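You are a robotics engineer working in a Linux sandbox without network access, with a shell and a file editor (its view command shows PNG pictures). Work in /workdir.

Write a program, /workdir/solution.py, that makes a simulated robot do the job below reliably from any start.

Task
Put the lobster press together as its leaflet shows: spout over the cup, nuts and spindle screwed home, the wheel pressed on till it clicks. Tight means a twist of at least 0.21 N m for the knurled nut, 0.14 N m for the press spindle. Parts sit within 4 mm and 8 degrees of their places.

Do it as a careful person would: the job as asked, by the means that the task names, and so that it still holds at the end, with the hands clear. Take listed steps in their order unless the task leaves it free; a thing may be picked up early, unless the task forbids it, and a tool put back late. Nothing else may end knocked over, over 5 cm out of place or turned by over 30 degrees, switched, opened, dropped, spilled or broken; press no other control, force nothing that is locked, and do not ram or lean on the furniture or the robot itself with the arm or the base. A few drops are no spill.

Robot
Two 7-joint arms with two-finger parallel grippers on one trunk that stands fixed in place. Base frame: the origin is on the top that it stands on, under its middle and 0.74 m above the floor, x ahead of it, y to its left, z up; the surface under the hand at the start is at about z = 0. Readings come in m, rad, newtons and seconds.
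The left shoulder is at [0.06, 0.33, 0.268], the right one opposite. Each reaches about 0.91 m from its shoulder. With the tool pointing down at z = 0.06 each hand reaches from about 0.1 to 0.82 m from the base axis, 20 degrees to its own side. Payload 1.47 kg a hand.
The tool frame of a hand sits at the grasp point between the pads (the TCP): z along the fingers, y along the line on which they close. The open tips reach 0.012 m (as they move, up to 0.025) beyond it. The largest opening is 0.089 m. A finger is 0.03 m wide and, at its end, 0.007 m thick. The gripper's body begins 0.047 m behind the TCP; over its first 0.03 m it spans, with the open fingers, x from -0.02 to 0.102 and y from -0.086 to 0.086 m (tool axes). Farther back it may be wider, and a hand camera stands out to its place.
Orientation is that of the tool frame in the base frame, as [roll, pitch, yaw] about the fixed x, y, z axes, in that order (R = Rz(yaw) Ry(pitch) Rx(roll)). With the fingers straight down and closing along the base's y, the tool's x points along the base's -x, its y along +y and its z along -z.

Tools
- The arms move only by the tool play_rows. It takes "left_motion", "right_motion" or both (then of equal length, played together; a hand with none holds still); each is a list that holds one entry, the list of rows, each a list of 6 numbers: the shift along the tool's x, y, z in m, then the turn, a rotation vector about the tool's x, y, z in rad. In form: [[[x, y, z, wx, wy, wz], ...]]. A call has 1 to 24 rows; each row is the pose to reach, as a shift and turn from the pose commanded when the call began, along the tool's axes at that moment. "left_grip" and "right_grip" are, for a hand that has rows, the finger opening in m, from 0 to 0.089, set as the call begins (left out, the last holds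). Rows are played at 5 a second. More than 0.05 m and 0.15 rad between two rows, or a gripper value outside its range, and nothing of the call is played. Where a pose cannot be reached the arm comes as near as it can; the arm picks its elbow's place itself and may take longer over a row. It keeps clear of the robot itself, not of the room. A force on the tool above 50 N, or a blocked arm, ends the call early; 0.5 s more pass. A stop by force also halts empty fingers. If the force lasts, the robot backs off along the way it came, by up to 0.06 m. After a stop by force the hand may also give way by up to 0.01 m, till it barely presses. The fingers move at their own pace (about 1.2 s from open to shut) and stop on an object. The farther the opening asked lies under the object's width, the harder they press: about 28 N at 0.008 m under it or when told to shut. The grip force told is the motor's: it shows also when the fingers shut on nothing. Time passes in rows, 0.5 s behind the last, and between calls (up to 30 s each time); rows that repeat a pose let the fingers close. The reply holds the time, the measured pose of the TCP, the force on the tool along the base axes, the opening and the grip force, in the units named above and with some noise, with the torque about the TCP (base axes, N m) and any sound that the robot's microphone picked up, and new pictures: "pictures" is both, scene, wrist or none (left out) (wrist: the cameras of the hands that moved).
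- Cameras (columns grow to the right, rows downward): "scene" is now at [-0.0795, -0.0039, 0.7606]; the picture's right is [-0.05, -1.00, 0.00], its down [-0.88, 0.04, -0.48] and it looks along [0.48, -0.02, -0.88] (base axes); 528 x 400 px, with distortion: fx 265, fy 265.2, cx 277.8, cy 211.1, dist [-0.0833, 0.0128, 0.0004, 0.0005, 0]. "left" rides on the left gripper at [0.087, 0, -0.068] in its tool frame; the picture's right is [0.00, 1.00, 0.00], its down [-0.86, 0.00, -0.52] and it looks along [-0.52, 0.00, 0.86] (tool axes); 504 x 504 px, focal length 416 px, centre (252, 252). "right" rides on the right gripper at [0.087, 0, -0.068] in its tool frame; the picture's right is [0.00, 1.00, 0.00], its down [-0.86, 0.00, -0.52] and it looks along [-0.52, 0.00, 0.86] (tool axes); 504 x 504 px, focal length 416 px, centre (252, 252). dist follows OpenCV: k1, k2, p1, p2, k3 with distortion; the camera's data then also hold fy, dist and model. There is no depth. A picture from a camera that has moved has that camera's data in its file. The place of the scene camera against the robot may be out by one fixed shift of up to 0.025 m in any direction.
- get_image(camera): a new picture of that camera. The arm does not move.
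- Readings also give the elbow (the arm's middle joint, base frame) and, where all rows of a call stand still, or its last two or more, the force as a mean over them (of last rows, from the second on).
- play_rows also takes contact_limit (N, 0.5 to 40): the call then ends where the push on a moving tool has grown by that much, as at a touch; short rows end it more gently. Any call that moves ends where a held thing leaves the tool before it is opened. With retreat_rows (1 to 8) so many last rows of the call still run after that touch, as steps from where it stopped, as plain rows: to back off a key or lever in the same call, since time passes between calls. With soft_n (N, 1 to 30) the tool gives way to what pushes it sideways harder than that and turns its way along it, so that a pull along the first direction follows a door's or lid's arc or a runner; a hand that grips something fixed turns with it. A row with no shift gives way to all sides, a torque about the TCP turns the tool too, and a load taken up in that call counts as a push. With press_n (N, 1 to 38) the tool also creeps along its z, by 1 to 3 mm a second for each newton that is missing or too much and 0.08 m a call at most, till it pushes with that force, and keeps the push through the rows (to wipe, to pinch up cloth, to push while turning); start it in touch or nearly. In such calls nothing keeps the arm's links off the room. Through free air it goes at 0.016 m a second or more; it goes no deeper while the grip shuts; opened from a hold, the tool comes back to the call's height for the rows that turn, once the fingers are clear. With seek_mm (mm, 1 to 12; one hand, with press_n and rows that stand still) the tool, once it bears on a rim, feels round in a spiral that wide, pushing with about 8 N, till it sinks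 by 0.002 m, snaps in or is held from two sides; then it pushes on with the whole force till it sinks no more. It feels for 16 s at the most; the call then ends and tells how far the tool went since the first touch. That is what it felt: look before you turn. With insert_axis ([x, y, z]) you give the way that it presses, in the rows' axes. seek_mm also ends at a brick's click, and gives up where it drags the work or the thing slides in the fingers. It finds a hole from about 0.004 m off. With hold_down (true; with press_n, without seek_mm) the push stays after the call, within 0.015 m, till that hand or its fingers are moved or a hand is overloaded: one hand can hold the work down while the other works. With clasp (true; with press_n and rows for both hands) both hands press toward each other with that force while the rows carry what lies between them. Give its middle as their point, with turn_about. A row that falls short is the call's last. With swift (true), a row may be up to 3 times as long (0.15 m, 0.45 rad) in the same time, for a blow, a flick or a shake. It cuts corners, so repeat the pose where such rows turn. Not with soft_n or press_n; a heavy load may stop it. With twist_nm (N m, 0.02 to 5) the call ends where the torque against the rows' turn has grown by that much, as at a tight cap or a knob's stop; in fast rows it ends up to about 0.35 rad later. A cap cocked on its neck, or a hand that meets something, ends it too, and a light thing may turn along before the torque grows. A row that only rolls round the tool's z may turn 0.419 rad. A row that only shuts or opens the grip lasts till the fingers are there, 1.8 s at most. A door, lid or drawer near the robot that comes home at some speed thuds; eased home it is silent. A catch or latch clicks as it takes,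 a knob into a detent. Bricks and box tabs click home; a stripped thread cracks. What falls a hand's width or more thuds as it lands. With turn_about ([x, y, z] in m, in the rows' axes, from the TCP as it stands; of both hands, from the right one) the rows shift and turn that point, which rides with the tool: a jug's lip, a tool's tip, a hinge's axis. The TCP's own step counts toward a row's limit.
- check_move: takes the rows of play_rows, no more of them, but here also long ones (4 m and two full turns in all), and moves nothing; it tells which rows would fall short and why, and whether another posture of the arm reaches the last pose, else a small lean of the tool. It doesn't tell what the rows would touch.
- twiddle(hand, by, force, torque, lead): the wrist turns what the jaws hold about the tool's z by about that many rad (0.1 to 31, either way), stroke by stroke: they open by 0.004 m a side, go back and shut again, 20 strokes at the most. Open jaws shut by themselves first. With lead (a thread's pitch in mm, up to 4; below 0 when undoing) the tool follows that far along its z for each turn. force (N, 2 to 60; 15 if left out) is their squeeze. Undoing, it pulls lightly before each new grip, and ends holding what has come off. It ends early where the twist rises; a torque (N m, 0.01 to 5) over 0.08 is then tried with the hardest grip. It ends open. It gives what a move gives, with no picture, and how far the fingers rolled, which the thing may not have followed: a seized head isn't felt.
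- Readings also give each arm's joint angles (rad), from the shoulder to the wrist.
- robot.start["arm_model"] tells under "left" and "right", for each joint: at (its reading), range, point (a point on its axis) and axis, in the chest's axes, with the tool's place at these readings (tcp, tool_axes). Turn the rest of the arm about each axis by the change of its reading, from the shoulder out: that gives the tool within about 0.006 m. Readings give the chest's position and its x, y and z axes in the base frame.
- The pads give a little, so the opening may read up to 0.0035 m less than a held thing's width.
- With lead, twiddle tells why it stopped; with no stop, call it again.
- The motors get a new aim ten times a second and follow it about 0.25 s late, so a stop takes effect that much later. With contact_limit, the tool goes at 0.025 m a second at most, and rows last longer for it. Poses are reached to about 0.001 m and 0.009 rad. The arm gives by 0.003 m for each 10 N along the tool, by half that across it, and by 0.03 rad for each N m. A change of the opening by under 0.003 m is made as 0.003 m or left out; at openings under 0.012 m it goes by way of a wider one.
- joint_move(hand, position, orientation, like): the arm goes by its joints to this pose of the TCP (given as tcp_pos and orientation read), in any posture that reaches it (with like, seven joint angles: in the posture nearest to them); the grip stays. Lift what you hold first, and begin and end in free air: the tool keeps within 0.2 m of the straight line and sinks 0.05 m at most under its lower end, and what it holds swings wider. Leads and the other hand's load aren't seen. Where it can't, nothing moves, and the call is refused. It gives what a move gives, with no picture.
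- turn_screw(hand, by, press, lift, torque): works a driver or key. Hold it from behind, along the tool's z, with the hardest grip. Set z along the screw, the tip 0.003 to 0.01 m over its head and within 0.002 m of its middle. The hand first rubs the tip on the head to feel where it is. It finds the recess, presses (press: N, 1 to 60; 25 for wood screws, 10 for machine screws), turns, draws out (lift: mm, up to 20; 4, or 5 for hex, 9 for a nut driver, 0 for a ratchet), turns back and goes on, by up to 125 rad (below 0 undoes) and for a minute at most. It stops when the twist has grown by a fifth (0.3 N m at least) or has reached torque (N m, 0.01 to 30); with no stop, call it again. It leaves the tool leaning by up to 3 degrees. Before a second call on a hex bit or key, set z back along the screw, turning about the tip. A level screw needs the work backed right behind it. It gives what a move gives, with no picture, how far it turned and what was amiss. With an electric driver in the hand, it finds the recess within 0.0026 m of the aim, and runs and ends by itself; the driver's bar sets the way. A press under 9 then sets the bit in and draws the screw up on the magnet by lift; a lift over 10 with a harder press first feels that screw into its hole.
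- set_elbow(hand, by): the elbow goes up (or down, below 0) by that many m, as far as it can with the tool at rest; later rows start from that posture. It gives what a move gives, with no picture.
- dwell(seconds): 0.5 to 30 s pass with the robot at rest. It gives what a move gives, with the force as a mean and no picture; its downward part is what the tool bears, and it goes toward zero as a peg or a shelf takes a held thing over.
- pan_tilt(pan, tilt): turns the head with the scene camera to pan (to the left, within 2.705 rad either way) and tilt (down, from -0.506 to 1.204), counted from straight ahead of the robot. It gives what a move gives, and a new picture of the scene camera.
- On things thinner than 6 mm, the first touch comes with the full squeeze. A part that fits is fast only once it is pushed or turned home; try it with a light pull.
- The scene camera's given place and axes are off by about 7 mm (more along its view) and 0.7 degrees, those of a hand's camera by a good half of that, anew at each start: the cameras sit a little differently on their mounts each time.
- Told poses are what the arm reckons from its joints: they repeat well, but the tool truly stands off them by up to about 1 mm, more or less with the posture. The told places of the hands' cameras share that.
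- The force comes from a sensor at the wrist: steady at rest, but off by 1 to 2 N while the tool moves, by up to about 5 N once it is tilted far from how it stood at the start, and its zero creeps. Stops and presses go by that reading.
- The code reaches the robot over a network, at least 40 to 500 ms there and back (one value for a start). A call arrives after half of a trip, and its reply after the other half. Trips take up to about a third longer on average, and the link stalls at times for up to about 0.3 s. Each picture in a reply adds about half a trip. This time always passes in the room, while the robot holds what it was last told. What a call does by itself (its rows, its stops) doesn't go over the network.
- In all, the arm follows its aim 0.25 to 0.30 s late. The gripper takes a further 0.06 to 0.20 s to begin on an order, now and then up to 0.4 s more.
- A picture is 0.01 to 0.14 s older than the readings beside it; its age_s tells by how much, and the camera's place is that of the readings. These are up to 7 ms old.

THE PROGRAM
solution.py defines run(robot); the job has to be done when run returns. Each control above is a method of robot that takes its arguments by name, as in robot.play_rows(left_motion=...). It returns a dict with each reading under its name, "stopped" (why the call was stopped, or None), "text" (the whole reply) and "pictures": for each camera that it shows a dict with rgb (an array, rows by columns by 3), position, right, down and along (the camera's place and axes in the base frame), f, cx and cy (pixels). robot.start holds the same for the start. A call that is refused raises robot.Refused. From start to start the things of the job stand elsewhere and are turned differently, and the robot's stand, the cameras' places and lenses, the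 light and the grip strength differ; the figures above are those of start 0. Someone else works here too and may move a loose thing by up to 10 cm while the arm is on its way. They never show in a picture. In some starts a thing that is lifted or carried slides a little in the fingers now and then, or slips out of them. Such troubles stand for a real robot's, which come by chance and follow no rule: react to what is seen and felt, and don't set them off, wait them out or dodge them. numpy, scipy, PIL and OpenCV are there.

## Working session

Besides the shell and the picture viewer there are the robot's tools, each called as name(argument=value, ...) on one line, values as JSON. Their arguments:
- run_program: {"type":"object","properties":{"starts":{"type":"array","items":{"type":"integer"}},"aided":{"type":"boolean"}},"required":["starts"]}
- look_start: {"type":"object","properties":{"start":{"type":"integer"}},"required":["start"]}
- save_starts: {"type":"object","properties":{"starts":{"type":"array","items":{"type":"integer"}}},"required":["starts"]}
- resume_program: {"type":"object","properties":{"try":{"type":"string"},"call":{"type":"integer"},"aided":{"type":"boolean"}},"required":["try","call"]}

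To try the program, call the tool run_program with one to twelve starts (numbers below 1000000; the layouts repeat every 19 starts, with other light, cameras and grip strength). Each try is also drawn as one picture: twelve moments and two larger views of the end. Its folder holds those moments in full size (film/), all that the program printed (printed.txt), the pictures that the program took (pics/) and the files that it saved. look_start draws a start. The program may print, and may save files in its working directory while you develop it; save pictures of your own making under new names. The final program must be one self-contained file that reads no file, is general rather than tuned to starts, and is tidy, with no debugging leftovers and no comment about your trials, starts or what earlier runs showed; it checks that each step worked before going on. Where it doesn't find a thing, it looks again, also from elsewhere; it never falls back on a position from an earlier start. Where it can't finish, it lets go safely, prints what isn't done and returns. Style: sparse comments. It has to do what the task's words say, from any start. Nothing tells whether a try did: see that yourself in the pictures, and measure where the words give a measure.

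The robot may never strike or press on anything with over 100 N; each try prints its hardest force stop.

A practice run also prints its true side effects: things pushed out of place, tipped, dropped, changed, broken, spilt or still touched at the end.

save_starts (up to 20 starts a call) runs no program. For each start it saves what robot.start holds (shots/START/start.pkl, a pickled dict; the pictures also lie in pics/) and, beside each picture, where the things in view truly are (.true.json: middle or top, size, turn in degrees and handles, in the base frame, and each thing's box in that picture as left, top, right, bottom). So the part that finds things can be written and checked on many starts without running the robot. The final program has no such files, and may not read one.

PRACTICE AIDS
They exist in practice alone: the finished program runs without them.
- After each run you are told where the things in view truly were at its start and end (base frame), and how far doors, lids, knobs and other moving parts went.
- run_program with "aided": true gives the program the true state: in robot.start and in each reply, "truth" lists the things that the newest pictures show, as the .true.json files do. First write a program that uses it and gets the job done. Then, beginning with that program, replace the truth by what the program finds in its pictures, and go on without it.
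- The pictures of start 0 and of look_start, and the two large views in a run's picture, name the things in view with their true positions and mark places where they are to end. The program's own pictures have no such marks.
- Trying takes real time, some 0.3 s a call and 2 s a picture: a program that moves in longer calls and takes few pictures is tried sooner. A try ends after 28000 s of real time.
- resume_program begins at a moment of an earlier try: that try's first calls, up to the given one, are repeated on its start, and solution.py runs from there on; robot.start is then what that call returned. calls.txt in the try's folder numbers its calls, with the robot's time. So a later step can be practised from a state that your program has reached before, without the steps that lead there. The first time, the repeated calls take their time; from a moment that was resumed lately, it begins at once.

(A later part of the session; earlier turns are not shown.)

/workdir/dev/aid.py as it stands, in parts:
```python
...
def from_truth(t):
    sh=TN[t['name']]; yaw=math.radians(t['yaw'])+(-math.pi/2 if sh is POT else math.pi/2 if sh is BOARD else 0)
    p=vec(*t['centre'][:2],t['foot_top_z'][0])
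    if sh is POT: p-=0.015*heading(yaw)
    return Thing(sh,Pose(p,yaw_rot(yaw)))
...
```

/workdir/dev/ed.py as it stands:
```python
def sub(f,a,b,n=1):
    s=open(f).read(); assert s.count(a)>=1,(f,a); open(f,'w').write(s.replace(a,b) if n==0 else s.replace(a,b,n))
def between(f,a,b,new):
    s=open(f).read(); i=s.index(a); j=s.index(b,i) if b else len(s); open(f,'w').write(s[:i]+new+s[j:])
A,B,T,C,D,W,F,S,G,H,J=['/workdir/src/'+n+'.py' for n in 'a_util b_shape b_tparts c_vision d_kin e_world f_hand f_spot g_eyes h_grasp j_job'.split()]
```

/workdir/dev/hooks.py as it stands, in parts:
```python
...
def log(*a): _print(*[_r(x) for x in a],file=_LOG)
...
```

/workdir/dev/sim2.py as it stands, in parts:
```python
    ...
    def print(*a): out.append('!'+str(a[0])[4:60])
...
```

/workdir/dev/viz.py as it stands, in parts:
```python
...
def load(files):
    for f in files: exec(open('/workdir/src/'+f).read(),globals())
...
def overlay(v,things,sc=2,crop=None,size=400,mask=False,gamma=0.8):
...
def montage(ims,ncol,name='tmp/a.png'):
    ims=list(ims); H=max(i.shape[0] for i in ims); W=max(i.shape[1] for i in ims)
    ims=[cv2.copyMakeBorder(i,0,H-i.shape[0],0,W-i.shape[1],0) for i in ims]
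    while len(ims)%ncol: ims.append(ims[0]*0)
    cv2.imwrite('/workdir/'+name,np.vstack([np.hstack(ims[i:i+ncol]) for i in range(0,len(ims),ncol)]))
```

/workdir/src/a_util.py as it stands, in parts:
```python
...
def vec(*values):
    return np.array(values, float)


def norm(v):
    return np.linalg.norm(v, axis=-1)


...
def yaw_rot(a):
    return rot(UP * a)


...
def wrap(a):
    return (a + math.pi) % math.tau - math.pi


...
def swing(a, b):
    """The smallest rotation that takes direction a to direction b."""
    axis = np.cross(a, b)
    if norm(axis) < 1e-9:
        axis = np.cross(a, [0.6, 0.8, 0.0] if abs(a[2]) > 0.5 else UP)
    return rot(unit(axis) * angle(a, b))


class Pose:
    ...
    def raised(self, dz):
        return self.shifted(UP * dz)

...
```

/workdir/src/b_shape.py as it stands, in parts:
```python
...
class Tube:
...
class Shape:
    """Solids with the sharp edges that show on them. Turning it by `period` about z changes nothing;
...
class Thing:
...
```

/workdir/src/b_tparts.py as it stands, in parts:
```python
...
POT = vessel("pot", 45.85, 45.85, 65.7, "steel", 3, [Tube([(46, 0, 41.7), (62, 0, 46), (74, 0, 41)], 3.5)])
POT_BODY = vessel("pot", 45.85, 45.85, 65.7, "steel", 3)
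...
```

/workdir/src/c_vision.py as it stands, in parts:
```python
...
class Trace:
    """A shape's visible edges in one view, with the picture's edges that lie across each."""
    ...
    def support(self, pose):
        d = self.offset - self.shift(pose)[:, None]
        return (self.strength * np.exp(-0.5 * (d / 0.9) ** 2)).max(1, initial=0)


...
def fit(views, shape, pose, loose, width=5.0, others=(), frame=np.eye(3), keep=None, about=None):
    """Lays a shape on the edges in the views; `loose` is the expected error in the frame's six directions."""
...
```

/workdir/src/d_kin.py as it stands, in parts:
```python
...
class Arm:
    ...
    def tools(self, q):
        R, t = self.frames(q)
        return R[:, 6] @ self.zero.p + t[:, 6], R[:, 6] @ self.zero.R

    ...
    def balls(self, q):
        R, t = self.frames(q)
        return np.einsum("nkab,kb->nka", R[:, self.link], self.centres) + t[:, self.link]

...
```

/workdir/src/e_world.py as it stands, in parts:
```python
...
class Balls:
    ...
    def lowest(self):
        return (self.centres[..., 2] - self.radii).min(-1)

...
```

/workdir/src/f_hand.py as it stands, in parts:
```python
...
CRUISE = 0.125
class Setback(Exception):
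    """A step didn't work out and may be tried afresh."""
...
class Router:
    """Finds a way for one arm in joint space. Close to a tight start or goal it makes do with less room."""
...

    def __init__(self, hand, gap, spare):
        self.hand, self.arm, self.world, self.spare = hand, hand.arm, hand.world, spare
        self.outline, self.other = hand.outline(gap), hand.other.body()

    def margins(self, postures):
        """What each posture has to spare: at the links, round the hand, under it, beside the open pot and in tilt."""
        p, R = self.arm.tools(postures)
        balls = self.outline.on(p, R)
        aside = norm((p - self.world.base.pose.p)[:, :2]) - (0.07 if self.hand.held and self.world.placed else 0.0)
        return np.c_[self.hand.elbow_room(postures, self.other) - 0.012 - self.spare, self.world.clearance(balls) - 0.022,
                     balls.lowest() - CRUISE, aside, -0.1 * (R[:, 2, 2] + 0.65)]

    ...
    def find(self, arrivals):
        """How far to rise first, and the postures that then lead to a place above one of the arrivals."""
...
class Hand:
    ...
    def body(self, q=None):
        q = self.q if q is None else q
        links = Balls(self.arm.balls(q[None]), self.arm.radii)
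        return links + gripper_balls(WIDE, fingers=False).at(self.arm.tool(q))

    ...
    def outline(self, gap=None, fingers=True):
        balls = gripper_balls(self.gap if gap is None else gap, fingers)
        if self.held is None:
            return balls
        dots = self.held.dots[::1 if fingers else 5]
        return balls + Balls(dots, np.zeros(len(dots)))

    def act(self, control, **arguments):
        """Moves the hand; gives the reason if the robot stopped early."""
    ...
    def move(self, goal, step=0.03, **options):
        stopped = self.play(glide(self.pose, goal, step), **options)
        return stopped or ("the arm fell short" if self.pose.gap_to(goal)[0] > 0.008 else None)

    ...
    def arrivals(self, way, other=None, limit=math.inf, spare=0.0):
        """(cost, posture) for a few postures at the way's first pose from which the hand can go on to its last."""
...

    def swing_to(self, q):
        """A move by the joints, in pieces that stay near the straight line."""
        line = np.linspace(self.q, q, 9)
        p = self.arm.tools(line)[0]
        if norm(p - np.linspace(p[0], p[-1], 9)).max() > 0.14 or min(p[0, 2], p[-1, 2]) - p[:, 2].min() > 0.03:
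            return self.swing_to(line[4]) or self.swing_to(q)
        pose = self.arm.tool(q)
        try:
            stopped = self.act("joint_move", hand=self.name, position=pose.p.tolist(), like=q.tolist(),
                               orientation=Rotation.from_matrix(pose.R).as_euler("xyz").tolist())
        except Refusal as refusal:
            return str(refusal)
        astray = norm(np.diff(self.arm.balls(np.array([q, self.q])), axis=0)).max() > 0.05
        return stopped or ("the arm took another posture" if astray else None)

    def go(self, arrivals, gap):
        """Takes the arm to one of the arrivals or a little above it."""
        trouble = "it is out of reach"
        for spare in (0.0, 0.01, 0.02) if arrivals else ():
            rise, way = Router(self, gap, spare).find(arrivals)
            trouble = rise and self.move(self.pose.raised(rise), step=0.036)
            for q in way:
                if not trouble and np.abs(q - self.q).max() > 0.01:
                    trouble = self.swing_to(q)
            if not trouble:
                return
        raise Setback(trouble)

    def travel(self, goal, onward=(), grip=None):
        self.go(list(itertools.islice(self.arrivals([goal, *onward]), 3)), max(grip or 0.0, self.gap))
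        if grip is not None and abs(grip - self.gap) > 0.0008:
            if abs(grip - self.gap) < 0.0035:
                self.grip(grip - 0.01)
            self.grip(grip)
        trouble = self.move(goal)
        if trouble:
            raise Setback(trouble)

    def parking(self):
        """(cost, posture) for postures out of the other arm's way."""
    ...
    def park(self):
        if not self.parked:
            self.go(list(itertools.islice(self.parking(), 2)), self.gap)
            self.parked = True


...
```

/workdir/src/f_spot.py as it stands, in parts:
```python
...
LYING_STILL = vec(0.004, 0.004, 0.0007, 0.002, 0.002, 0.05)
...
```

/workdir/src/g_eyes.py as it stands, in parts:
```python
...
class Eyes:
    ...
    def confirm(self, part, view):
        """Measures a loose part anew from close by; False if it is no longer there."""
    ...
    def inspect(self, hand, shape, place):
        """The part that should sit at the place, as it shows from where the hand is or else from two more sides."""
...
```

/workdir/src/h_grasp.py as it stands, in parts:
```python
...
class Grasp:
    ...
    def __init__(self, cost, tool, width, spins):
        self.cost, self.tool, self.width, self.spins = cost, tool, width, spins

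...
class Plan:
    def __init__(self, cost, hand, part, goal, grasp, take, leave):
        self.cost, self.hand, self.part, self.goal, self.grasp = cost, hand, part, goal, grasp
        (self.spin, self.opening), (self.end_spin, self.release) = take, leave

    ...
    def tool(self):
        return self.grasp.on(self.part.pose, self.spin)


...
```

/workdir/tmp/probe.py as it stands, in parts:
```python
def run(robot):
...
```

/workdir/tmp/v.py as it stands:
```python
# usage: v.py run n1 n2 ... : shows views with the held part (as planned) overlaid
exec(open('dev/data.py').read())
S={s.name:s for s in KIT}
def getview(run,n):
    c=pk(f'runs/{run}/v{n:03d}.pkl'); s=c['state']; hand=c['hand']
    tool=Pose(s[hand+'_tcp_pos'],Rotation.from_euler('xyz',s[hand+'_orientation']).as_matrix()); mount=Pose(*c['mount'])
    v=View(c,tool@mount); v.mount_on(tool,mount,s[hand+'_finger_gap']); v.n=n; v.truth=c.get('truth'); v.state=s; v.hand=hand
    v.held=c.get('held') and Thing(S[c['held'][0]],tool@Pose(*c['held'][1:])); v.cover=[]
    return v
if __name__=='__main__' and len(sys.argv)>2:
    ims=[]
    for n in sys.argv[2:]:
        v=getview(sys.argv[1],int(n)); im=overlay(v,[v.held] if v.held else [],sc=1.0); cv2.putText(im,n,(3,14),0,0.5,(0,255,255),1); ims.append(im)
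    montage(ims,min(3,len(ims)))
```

```bash
cd /workdir && python - <<'E'
exec(open('dev/ed.py').read())
sub(F,"    def __init__(self, hand, gap, spare):","    def __init__(self, hand, spare):")
sub(F,"hand.outline(gap), hand.other.body()\n\n    def margins","hand.outline(), hand.other.body()\n\n    def margins")
sub(F,"balls.lowest() - CRUISE, aside,","balls.lowest() - CRUISE - 5 * self.spare, aside,")
between(F,"    def swing_to(self, q):","        if grip is not None and abs(grip - self.gap) > 0.0008:",'''    def swing_to(self, q):
        """A move by the joints, in pieces that the robot accepts and that stay near the straight line."""
        line, pose = np.linspace(self.q, q, 9), self.arm.tool(q)
        p = self.arm.tools(line)[0]
        if norm(p - np.linspace(p[0], p[-1], 9)).max() > 0.14 or min(p[0, 2], p[-1, 2]) - p[:, 2].min() > 0.03:
            return self.swing_to(line[4]) or self.swing_to(q)
        try:
            stopped = self.act("joint_move", hand=self.name, position=pose.p.tolist(), like=q.tolist(),
                               orientation=Rotation.from_matrix(pose.R).as_euler("xyz").tolist())
        except Refusal:
            if np.abs(q - line[0]).max() > 0.25:
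                return self.swing_to(line[4]) or self.swing_to(q)
            stopped = self.move(pose)
        if stopped:
            back = line[0] - self.q
            self.move(self.arm.tool(self.q + back * min(1, 0.05 / (norm(back * Router.LEVERS) + 1e-6))), step=0.012)
            return stopped
        astray = norm(np.diff(self.arm.balls(np.array([q, self.q])), axis=0)).max() > 0.05
        return "the arm took another posture" if astray else None

    def go(self, arrivals):
        """Takes the arm to one of the arrivals or a little above it; after any trouble by a wider way."""
        trouble = "it is out of reach"
        for spare in (0.0, 0.01, 0.02) if arrivals else ():
            rise, way = Router(self, spare).find(arrivals)
            trouble = rise and self.move(self.pose.raised(rise), step=0.036)
            for q in way:
                if not trouble and np.abs(q - self.q).max() > 0.01:
                    trouble = self.swing_to(q)
            if not trouble:
                return
        raise Setback(trouble)

    def travel(self, goal, onward=(), grip=None):
        self.go(list(itertools.islice(self.arrivals([goal, *onward]), 3)))
''')
sub(F,"self.go(list(itertools.islice(self.parking(), 2)), self.gap)","self.go(list(itertools.islice(self.parking(), 2)))")
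E
cat > tmp/t27.py <<'E'
import pickle,glob,sys,math,numpy as np
for d in sorted(glob.glob('runs/02[34]_*')):
    out=[]
    for f in sorted(glob.glob(d+'/v*.pkl')):
        c=pickle.load(open(f,'rb'))
        for t in c.get('truth') or []:
            if t['name']=='juice pot' and t['centre'][2]>0.045:
                o=(t['yaw'],'H' if c['held'] and c['held'][0]=='pot' else '')
                if not out or out[-1][1:]!=o: out.append((int(f[-7:-4]),*o))
    s=pickle.load(open(sorted(glob.glob(d+'/s[0-9]*.pkl') or [f])[0],'rb'))
    if 'base' in s: R=s['base'][1][1]; print(d[5:],round(math.degrees(math.atan2(R[1,0],R[0,0]))-90,1),out)
E
python tmp/t27.py; grep -A9 "== pot" runs/024_start8/log.txt runs/024_start10/log.txt | cut -d- -f2- | cut -c1-150
```

```text
023_start12 -90.1 [(16, -87.0, 'H'), (17, -87.0, '')]
023_start16 -89.9 [(17, -90.0, 'H'), (18, -90.0, '')]
023_start5 -90.0 [(17, -90.0, 'H'), (18, -90.0, '')]
024_start10 -90.0 [(17, -94.0, 'H'), (18, -93.0, '')]
024_start11 -89.9 [(18, -90.0, 'H'), (19, -90.0, '')]
024_start12 -90.0 [(16, -88.0, 'H'), (17, -89.0, '')]
024_start14 -90.1 [(15, -90.0, 'H'), (16, -89.0, '')]
024_start17 -89.9 [(16, -90.0, 'H'), (17, -91.0, ''), (21, -90.0, '')]
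024_start18 -90.0 [(16, -90.0, 'H'), (17, -89.0, '')]
024_start2 -89.9 [(21, -92.0, 'H'), (22, -92.0, '')]
024_start3 -90.0 [(16, -90.0, 'H'), (17, -90.0, '')]
024_start6 -90.0 [(16, -88.0, 'H'), (17, -87.0, ''), (21, -88.0, ''), (25, -89.0, '')]
024_start7 -90.0 [(17, -90.0, 'H'), (18, -90.0, '')]
024_start8 -90.0 [(20, -94.0, 'H'), (21, -94.0, '')]
024_start9 -90.0 [(25, -89.0, 'H'), (26, -89.0, '')]
runs/024_start8/log.txt:== pot left cost 0.842 lean 0.0 True # 79
   confirm [-0.0292, -0.6113, -0.3592] 0.757 [0.7568] 0.001 1.0 18
   confirm [0.2404, -0.085, -0.0053] 0.692 [0.6988, 0.6765] 0.003 0.877 19
    gripped # 89 t 223.7 [-0.5, 0.3, 0.0] [-1.0, -0.0, -3.0] F [-0.3, 0.2, -0.1] gap 5.5 []
   inhand [0.2, -0.5, 5.6] [1.9, 1.4, -0.3] 0.408 -4.558 20
   inhand [-0.9, -0.3, 9.1] [8.6, 2.0, 0.1] 0.795 48.171 20
   TRUE-before [-0.8, 0.8, 8.0] TRUE-est [0.1, 1.1, -1.1] tilt true 0 est 0.1
    entered # 100 t 243.0 [1.2, -0.5, 0.3] [-3.0, 1.0, -4.0] F [-0.2, 0.0, -2.8] gap 5.5 ['stopped in row 7']
   inspect [1.6, -0.3, -0.1] 0.037 0.705 0.935 21
== basket left cost 0.669 lean 0.0 True # 103
-
runs/024_start10/log.txt:== pot left cost 0.233 lean 0.0 True # 60
  swing 63 None [-0.2803, 0.0002, 0.2792, -0.001, 0.0073, -0.0002, -0.0025]
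   confirm [0.2494, -0.6514, 0.4345] 0.802 [0.8019] 0.0 1.0 15
   confirm [-0.4282, -0.0401, -0.0068] 0.653 [0.6634, 0.6337] 0.0 0.88 16
    gripped # 71 t 185.4 [-0.3, 0.5, 0.4] [-1.0, 4.0, 4.0] F [0.6, 0.0, 0.3] gap 5.7 []
   inhand [0.8458, 0.5816, 0.1737] [-2.8, 0.5, 1.2] 0.657 25.348 17
   inhand [0.9731, 0.6858, 0.0756] [-5.6, -0.2, 1.3] 0.687 28.849 17
   TRUE-before [1.1, -0.6, -0.7] TRUE-est [0.2, -1.2, -0.9] tilt true 0 est 0.2
    entered # 81 t 202.6 [0.2, -0.7, -0.2] [1.0, -0.0, -4.0] F [0.4, -0.1, -2.1] gap 5.7 ['stopped in row 7']
   inspect [1.3, -0.3, 0.4] 0.03 0.715 0.948 18
```

```bash
cd /workdir && cat > tmp/t28.py <<'E'
import sys; sys.argv=sys.argv[:1]
exec(open('tmp/v.py').read())
import re
D=[]
for d in sorted(glob.glob('runs/02[134]_*')):
    L=open(d+'/log.txt').read(); m=re.findall(r'== pot.*\n(?:  swing.*\n)*   confirm.* (\d+)\n   confirm.* (\d+)\n    gripped.*\n(?:  swing.*\n)*(?:   inhand.* (\d+)\n)+.*\n.*\n   inspect.* (\d+)\n',L)
    if m: D.append((d[5:],*map(int,m[-1])))
def tpot(v):
    t=next(t for t in v.truth if t['name']=='juice pot'); return from_truth(t)
if __name__=='__main__':
  ims=[]
  for run,*ns in D:
    out=[]
    for n in ns:
        v=getview(run,n); T=tpot(v)
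        body=fit([v],POT_BODY,T.pose,vec(.002,.002,.001,.005,.005,.001),4)
        res=[]
        turned=[body.pose@Pose(R=yaw_rot(a)) for a in np.radians(np.arange(-12,12.1,1))]
        tr=[Trace(v,POT,p,2,keep=lambda p:p[:,0]>0.048) for p in turned]; s=np.array([t.weight@(t.support(p)-0.3) for t,p in zip(tr,turned)])
        f=fit([v],POT,body.pose,LYING_STILL,3)
        out.append(f'{s.argmax()-12:3d} ({s.max():4.1f}/{len(tr[12].points):2d}) {math.degrees(wrap(f.pose.yaw-T.pose.yaw)):5.1f}')
        if run in('024_start8','024_start10','024_start6'):
            c=Thing(Shape('s',[Tube([(46,0,41.7),(74,0,41)],12)],[],math.tau),body.pose); ims.append(overlay(v,[Thing(POT,body.pose)],crop=c,size=300))
    print(run.ljust(12),' | '.join(out))
  montage(ims,4)
E
python tmp/t28.py
```

```text
021_start1    -1 ( 3.7/14)  -0.6 |   0 ( 1.6/11)  -0.2 |   3 ( 1.4/ 3)  -0.6 |   0 ( 2.3/13)   0.4
021_start12   -2 ( 4.4/12)  -1.6 | -12 ( 0.0/ 0)   0.1 | -12 ( 0.0/ 0)   0.0 |  -7 ( 3.0/11)   0.3
021_start13    2 ( 2.8/14)  -0.4 |   3 ( 2.2/11)  -0.2 |   4 ( 0.6/ 2)   0.7 |   0 ( 4.3/13)   0.0
021_start15    2 ( 3.8/12)  -0.2 | -12 ( 0.0/ 0)   0.2 | -12 ( 0.0/ 0)  -0.2 |   2 ( 3.1/10)  -0.6
021_start16    0 ( 3.3/12)   0.3 | -12 ( 0.0/ 0)   0.2 | -12 ( 0.0/ 0)   0.3 |  -7 ( 2.8/ 8)   0.6
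021_start2     1 ( 3.3/12)  -0.0 | -12 ( 0.0/ 0)   0.1 | -12 ( 0.0/ 0)  -0.0 |  -1 ( 3.8/11)  -0.9
021_start4    -1 ( 4.0/12)   0.4 | -12 ( 0.0/ 0)   0.1 | -12 ( 0.0/ 0)  -0.0 |  -8 ( 2.5/ 3)  -0.0
021_start9     0 ( 3.5/12)  -0.3 | -12 ( 0.0/ 0)   0.1 | -12 ( 0.0/ 0)   0.4 |  -7 ( 2.8/ 6)   0.3
023_start12   -2 ( 4.0/12)  -1.6 | -12 ( 0.0/ 0)  -0.1 | -12 ( 0.0/ 0)   0.4 |  -1 ( 2.4/12)   0.5
023_start16    0 ( 3.3/12)   0.4 | -12 ( 0.0/ 0)  -0.2 | -12 ( 0.0/ 0)   0.2 |   0 ( 2.9/ 7)   0.3
023_start5     0 ( 3.7/12)  -0.1 | -12 ( 0.0/ 0)   0.1 | -12 ( 0.0/ 0)   0.3 |   0 ( 2.1/ 4)  -0.1
024_start10    2 ( 3.2/12)  -0.3 | -12 ( 0.0/ 0)   0.0 | -12 ( 0.0/ 0)  -0.2 |   1 ( 1.9/ 8)  -1.2
024_start11   -1 ( 4.2/14)  -0.8 |   1 ( 2.1/10)   0.6 |   3 ( 1.0/ 3)   0.1 |   2 ( 4.3/13)  -0.5
024_start12   -2 ( 3.6/12)  -1.7 | -12 ( 0.0/ 0)  -0.1 | -12 ( 0.0/ 0)   0.4 |   0 ( 3.2/11)   0.2
024_start14    0 ( 3.4/12)  -0.3 | -12 ( 0.0/ 0)   0.1 | -12 ( 0.0/ 0)   0.2 |  -1 ( 3.0/12)  -0.9
024_start17    0 ( 3.8/12)  -0.1 | -12 ( 0.0/ 0)   0.1 | -12 ( 0.0/ 0)   0.1 |  -7 ( 2.5/ 5)   1.0
024_start18    0 ( 4.7/18)  -0.7 |   2 ( 0.5/ 0)  -0.0 | -12 ( 0.0/ 0)   0.0 |  -1 ( 4.8/14)  -0.4
024_start2     1 ( 3.9/12)   0.1 | -12 ( 0.0/ 0)   0.1 | -12 ( 0.0/ 0)   0.0 |   2 ( 2.6/11)  -0.4
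024_start3     2 ( 4.8/14)  -0.6 |   1 ( 1.9/10)   0.4 |   3 ( 1.4/ 3)  -0.1 |   0 ( 4.7/12)   0.1
024_start6    -2 ( 3.8/18)  -1.6 |  -4 ( 2.0/ 5)   0.4 | -12 ( 0.0/ 0)  -0.2 |  -1 ( 8.4/18)  -1.0
024_start7     0 ( 3.7/14)   0.2 |  -1 ( 1.8/10)  -0.3 |  -2 ( 1.0/ 3)  -1.7 |  -1 ( 3.3/12)  -0.7
024_start8     1 ( 4.2/18)  -0.1 |  -1 ( 1.6/ 3)  -0.8 | -12 ( 0.0/ 0)  -0.2 |   0 ( 5.6/18)  -0.4
024_start9    -1 ( 3.0/12)  -0.6 | -12 ( 0.0/ 0)   0.2 | -12 ( 0.0/ 0)   0.4 |  -8 ( 2.6/ 6)  -0.5
```

View /workdir/tmp/a.png

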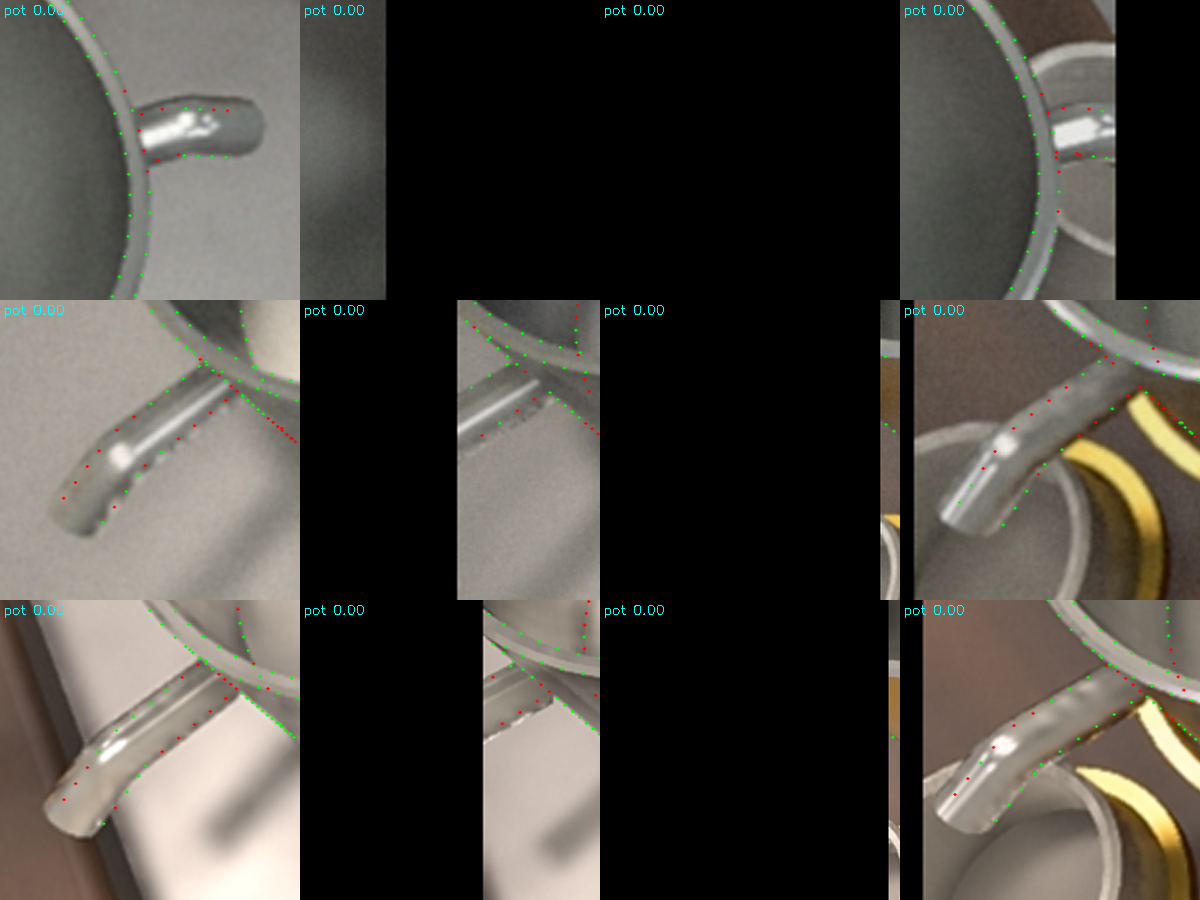

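```bash
cd /workdir && ls && wc -l src/*.py && cat dev/build.sh && cat dev/ed.py && cat src/f_spot.py
```

```text
dev
pics
runs
shots
solution.py
src
start0
tmp
   107 src/a_util.py
   238 src/b_shape.py
    76 src/b_tparts.py
   242 src/c_vision.py
    98 src/d_kin.py
    90 src/e_world.py
   344 src/f_hand.py
   174 src/f_spot.py
   262 src/g_eyes.py
   202 src/h_grasp.py
   382 src/j_job.py
  2215 total
#!/bin/bash
# usage: build.sh [extra files]
cd /workdir; cat src/*.py "$@" > solution.py; python -c "import ast;ast.parse(open('solution.py').read())"; wc -l solution.py
def sub(f,a,b,n=1):
    s=open(f).read(); assert s.count(a)>=1,(f,a); open(f,'w').write(s.replace(a,b) if n==0 else s.replace(a,b,n))
def between(f,a,b,new):
    s=open(f).read(); i=s.index(a); j=s.index(b,i) if b else len(s); open(f,'w').write(s[:i]+new+s[j:])
A,B,T,C,D,W,F,S,G,H,J=['/workdir/src/'+n+'.py' for n in 'a_util b_shape b_tparts c_vision d_kin e_world f_hand f_spot g_eyes h_grasp j_job'.split()]


# ---------------------------------------------------------------- telling parts in pictures

LYING_STILL = vec(0.004, 0.004, 0.0007, 0.002, 0.002, 0.05)
PROPPED = vec(0.004, 0.004, 0.004, 0.15, 0.15, 0.08)
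SMALL_BRASS = (FOOT, NUT, SPINDLE)
# Flipped about this height (mm), a part looks much the same.
WAISTS = {NUT: 9.5, SPINDLE: 35.3, CUP: 15.4, POT: 32.8, BASKET: 41}


def coloured_right(view, thing):
    seen = view.shows(thing.dots) & ~thing.hides(thing.dots, view.pose.p)
    stuffs = thing.shape.stuffs
    stuff = next(s for s in ("brass", "copper", "wood", "steel") if s in stuffs)
    u, v = view.project(thing.dots[seen & (stuffs == stuff)]).round().astype(int).T
    if len(u) < 3:
        return False
    yellow, red = view.yellow[v, u], view.red[v, u]
    brass, copper = np.mean(yellow - red > 0.2), np.mean((red > 0.33) & (red > 0.7 * yellow))
    return {"brass": brass > 0.25, "copper": copper > 0.3, "wood": np.mean(yellow > 0.15) > 0.5,
            "steel": brass < 0.4 and copper < 0.5}[stuff]


def parallax(views, point):
    ways = [point - view.pose.p for view in views]
    return max((angle(a, b) for a in ways for b in ways), default=0.0)


def convincing(thing):
    return thing.score > (0.52 if thing.shape in (COLUMN, WHEEL, SPINDLE) else 0.58)


class Spotter:
    """Finds the missing parts in the pictures that it is given. One seen from a single side is only a suspect."""

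    def __init__(self, world):
        self.world, self.views, self.suspects = world, [], []

    def unexplained(self, view):
        """The pixels that no known thing accounts for."""
        lens = copy.copy(view)
        lens.free = view.free.copy()
        for thing in self.world.things():
            if thing.shape in (BASE, BOARD):
                points = thing.pose(thing.shape.edges(thing.pose.local(view.pose.p))[0])
                for u, v in view.project(points[view.shows(points)]).round().astype(int).tolist():
                    cv2.circle(lens.free, (u, v), 3, 0, -1)
            else:
                for skin in thing.shape.skins:
                    lens.blank(thing.pose(skin), 2)
        return lens.free

    def witnesses(self, thing):
        """The views that show the thing best."""
        rated = []
        for view in self.views:
            seen, distance = view.shows(thing.dots), norm(thing.middle - view.pose.p)
            if seen.mean() > 0.3 and distance < 0.7:
                for cover in [view.robot, *self.world.things()]:
                    seen[seen] = ~cover.hides(thing.dots[seen], view.pose.p)
                if seen.mean() > (0.3 if thing.shape is BOARD else 0.5):
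                    rated.append((seen.mean() / distance, view))
        views = []
        for _, view in sorted(rated, key=lambda r: -r[0]):
            if all(parallax([view, other], thing.middle) > 0.08 for other in views):
                views.append(view)
        return views[:4]

    def overlap(self, thing, but=None):
        """How deep the thing reaches into the bench or into anything known; below zero if it floats."""
        near = [t for t in self.world.things(but) if norm(t.middle - thing.middle) < t.shape.size + thing.shape.size]
        twins = [0.01 for t in near if t.shape in KIT and norm(t.middle - thing.middle) < 0.02]
        return max([-thing.dots[:, 2].min(), *(-t.distance(thing.dots).min() for t in near), *twins])

    def with_spout(self, views, body):
        turned = [body.pose @ Pose(R=yaw_rot(a)) for a in np.arange(0, math.tau, 0.07)]
        traces = ([Trace(v, POT, pose, 2, keep=lambda p: p[:, 0] > 0.048) for v in views] for pose in turned)
        support = [sum(t.weight @ (t.support(pose) - 0.3) for t in some) for some, pose in zip(traces, turned)]
        support[0] += 2
        return Thing(POT, turned[np.argmax(support)])

    def laid_flat(self, thing):
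        """The resting pose that is nearest to the thing's."""
        shape, pose = thing.shape, thing.pose
        tip = min((0, *shape.tips), key=lambda t: abs(math.radians(t) - thing.tilt))
        aside = unit(pose.axis * [1, 1, 0] + 1e-9)
        R = swing(pose.axis, math.cos(math.radians(tip)) * UP + math.sin(math.radians(tip)) * aside) @ pose.R
        pose = Pose(thing.middle - R @ shape.middle, R)
        floor = 0.0 if shape is BOARD else np.nan_to_num(self.world.floor(thing.middle[None]))[0]
        return pose.raised(floor - pose(shape.skin)[:, 2].min())

    def refine(self, views, thing, width, but=None):
        """The best pose near the given one: lying flat or, if that tells clearly more, propped on something."""
        covers, shape = self.world.things(but), thing.shape
        flat = fit(views, shape, self.laid_flat(thing), LYING_STILL, width, covers)
        level = np.ptp(np.nan_to_num(self.world.floor(flat.dots))) < 0.001
        alone = shape is COLUMN and flat.tilt < 0.1 or all(t.distance(flat.dots + 0.006 * UP).min() > 0.002 for t in covers)
        if shape is BOARD or level and alone and flat.score > 0.64:
            return flat
        starts = [flat.pose, thing.pose]
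        if shape.size < 0.04:
            starts += [flat.pose.turned(rot(0.45 * heading(a)), flat.middle).raised(0.004) for a in np.arange(6) * 1.05]
        propped = [fit(views, shape, pose, PROPPED, width, covers) for pose in starts]
        propped = max(propped, key=lambda t: t.evidence - 5000 * max(0, abs(self.overlap(t, but) + 0.001) - 0.003))
        plausible = -0.0045 < self.overlap(propped, but) < 0.0025 and propped.score > flat.score + 0.05 and propped.evidence > flat.evidence
        return propped if plausible or self.overlap(flat, but) > 0.002 else flat

    def hunches(self, view, shape, tips, centre, reach, free, count):
        """Poses that one view speaks for."""
        model = POT_BODY if shape is POT else shape
        slack = 3 if shape in (BRIDGE, BOARD) or len(tips) > 1 and shape not in SMALL_BRASS else 2
        pixel = norm(centre - view.pose.p) / view.f
        brass = cv2.blur(((view.yellow - view.red > 0.2) * free).astype(np.float32), (int(0.03 / pixel),) * 2)

        def floor(points):
            height = self.world.floor(points) * (shape is not BOARD)
            if shape in SMALL_BRASS:
                share = sample(brass, view.project(points + UP * (np.nan_to_num(height)[:, None] + 0.02))[None])[0]
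                height[share < 0.1] = np.nan
            return height

        for hunch in sweep(view, model, model.rests(tips, 3 * slack * pixel), centre, reach, free, slack, count, floor):
            if hunch.score > 0.17 and coloured_right(view, hunch) and self.overlap(hunch) < 0.009:
                loose = PROPPED if shape in (WHEEL, BRIDGE) else LYING_STILL
                found = fit([view], model, hunch.pose, loose, 4, [view.robot, *self.world.things()])
                if found.score > 0.45 and found.seen > 0.4:
                    yield Thing(shape, found.pose, found.score)

    def identify(self, view, hunch, free):
        """The best of all the readings of what lies there, judged in every view that shows it."""
        def merit(thing):
            return thing.evidence + 0.25 * abs(thing.evidence) * (thing.tilt < 0.7 and thing.shape not in SMALL_BRASS)

        views, covers = self.witnesses(hunch) or [view], self.world.things()
        rivals, place = [hunch], view.at_height(view.project(hunch.middle), 0.02)
        if hunch.shape is POT:
            rivals = [self.with_spout(views, fit(views, POT_BODY, hunch.pose, LYING_STILL, 7, covers))]
        for shape in SMALL_BRASS if hunch.shape in SMALL_BRASS else ():
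            for tip in (0, *shape.tips):
                rivals += self.hunches(view, shape, [tip], place, 0.025, free, 1)
        found = sorted((fit(views, r.shape, self.laid_flat(r), LYING_STILL, 7, covers) for r in rivals), key=merit)
        best = max((self.refine(views, t, 6) for t in found[-3:]), key=merit)
        if best.shape in WAISTS and (best.tilt > 0.7 or best.score < 0.64):
            twin = Thing(best.shape, best.pose @ Pose(2 * MM * WAISTS[best.shape] * UP, np.diag([1.0, -1, -1])))
            best = max(best, self.refine(views, self.with_spout(views, twin) if twin.shape is POT else twin, 6), key=merit)
        best.backers = [v for v, score in zip(views, best.scores) if score > 0.5]
        return best

    def wanted(self, shape):
        return self.world.board is None if shape is BOARD else self.world.missing(shape) > 0

    def study(self, view, upset=()):
        """Looks for everything that is missing; the `upset` shapes also lying down or upside down."""
        centre = view.at_height(view.centre - [0, 30], 0)
        for shape in filter(self.wanted, (BOARD, *KIT)):
            free, tried = self.unexplained(view), []
            tips = (0, *shape.tips) if shape in SMALL_BRASS or shape in upset else (0,)
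            for hunch in self.hunches(view, shape, tips, centre, 0.3, free, 4):
                if not self.wanted(shape) or self.overlap(hunch) > 0.009 or any(norm(hunch.middle - p) < 0.025 for p in tried):
                    continue
                found = self.identify(view, hunch, free)
                if not convincing(found) or self.overlap(found) > 0.005 or not self.wanted(found.shape):
                    continue
                tried.append(found.middle)
                self.suspects = [s for s in self.suspects if s.shape is not found.shape or norm(s.middle - found.middle) > 0.03]
                if parallax(found.backers, found.middle) < 0.22:
                    self.suspects.append(found)
                elif shape is BOARD:
                    self.world.board = found
                else:
                    self.world.loose.append(found)
        self.suspects = [s for s in self.suspects if self.wanted(s.shape) and self.overlap(s) < 0.005]
        view.vote_maps.clear()
```

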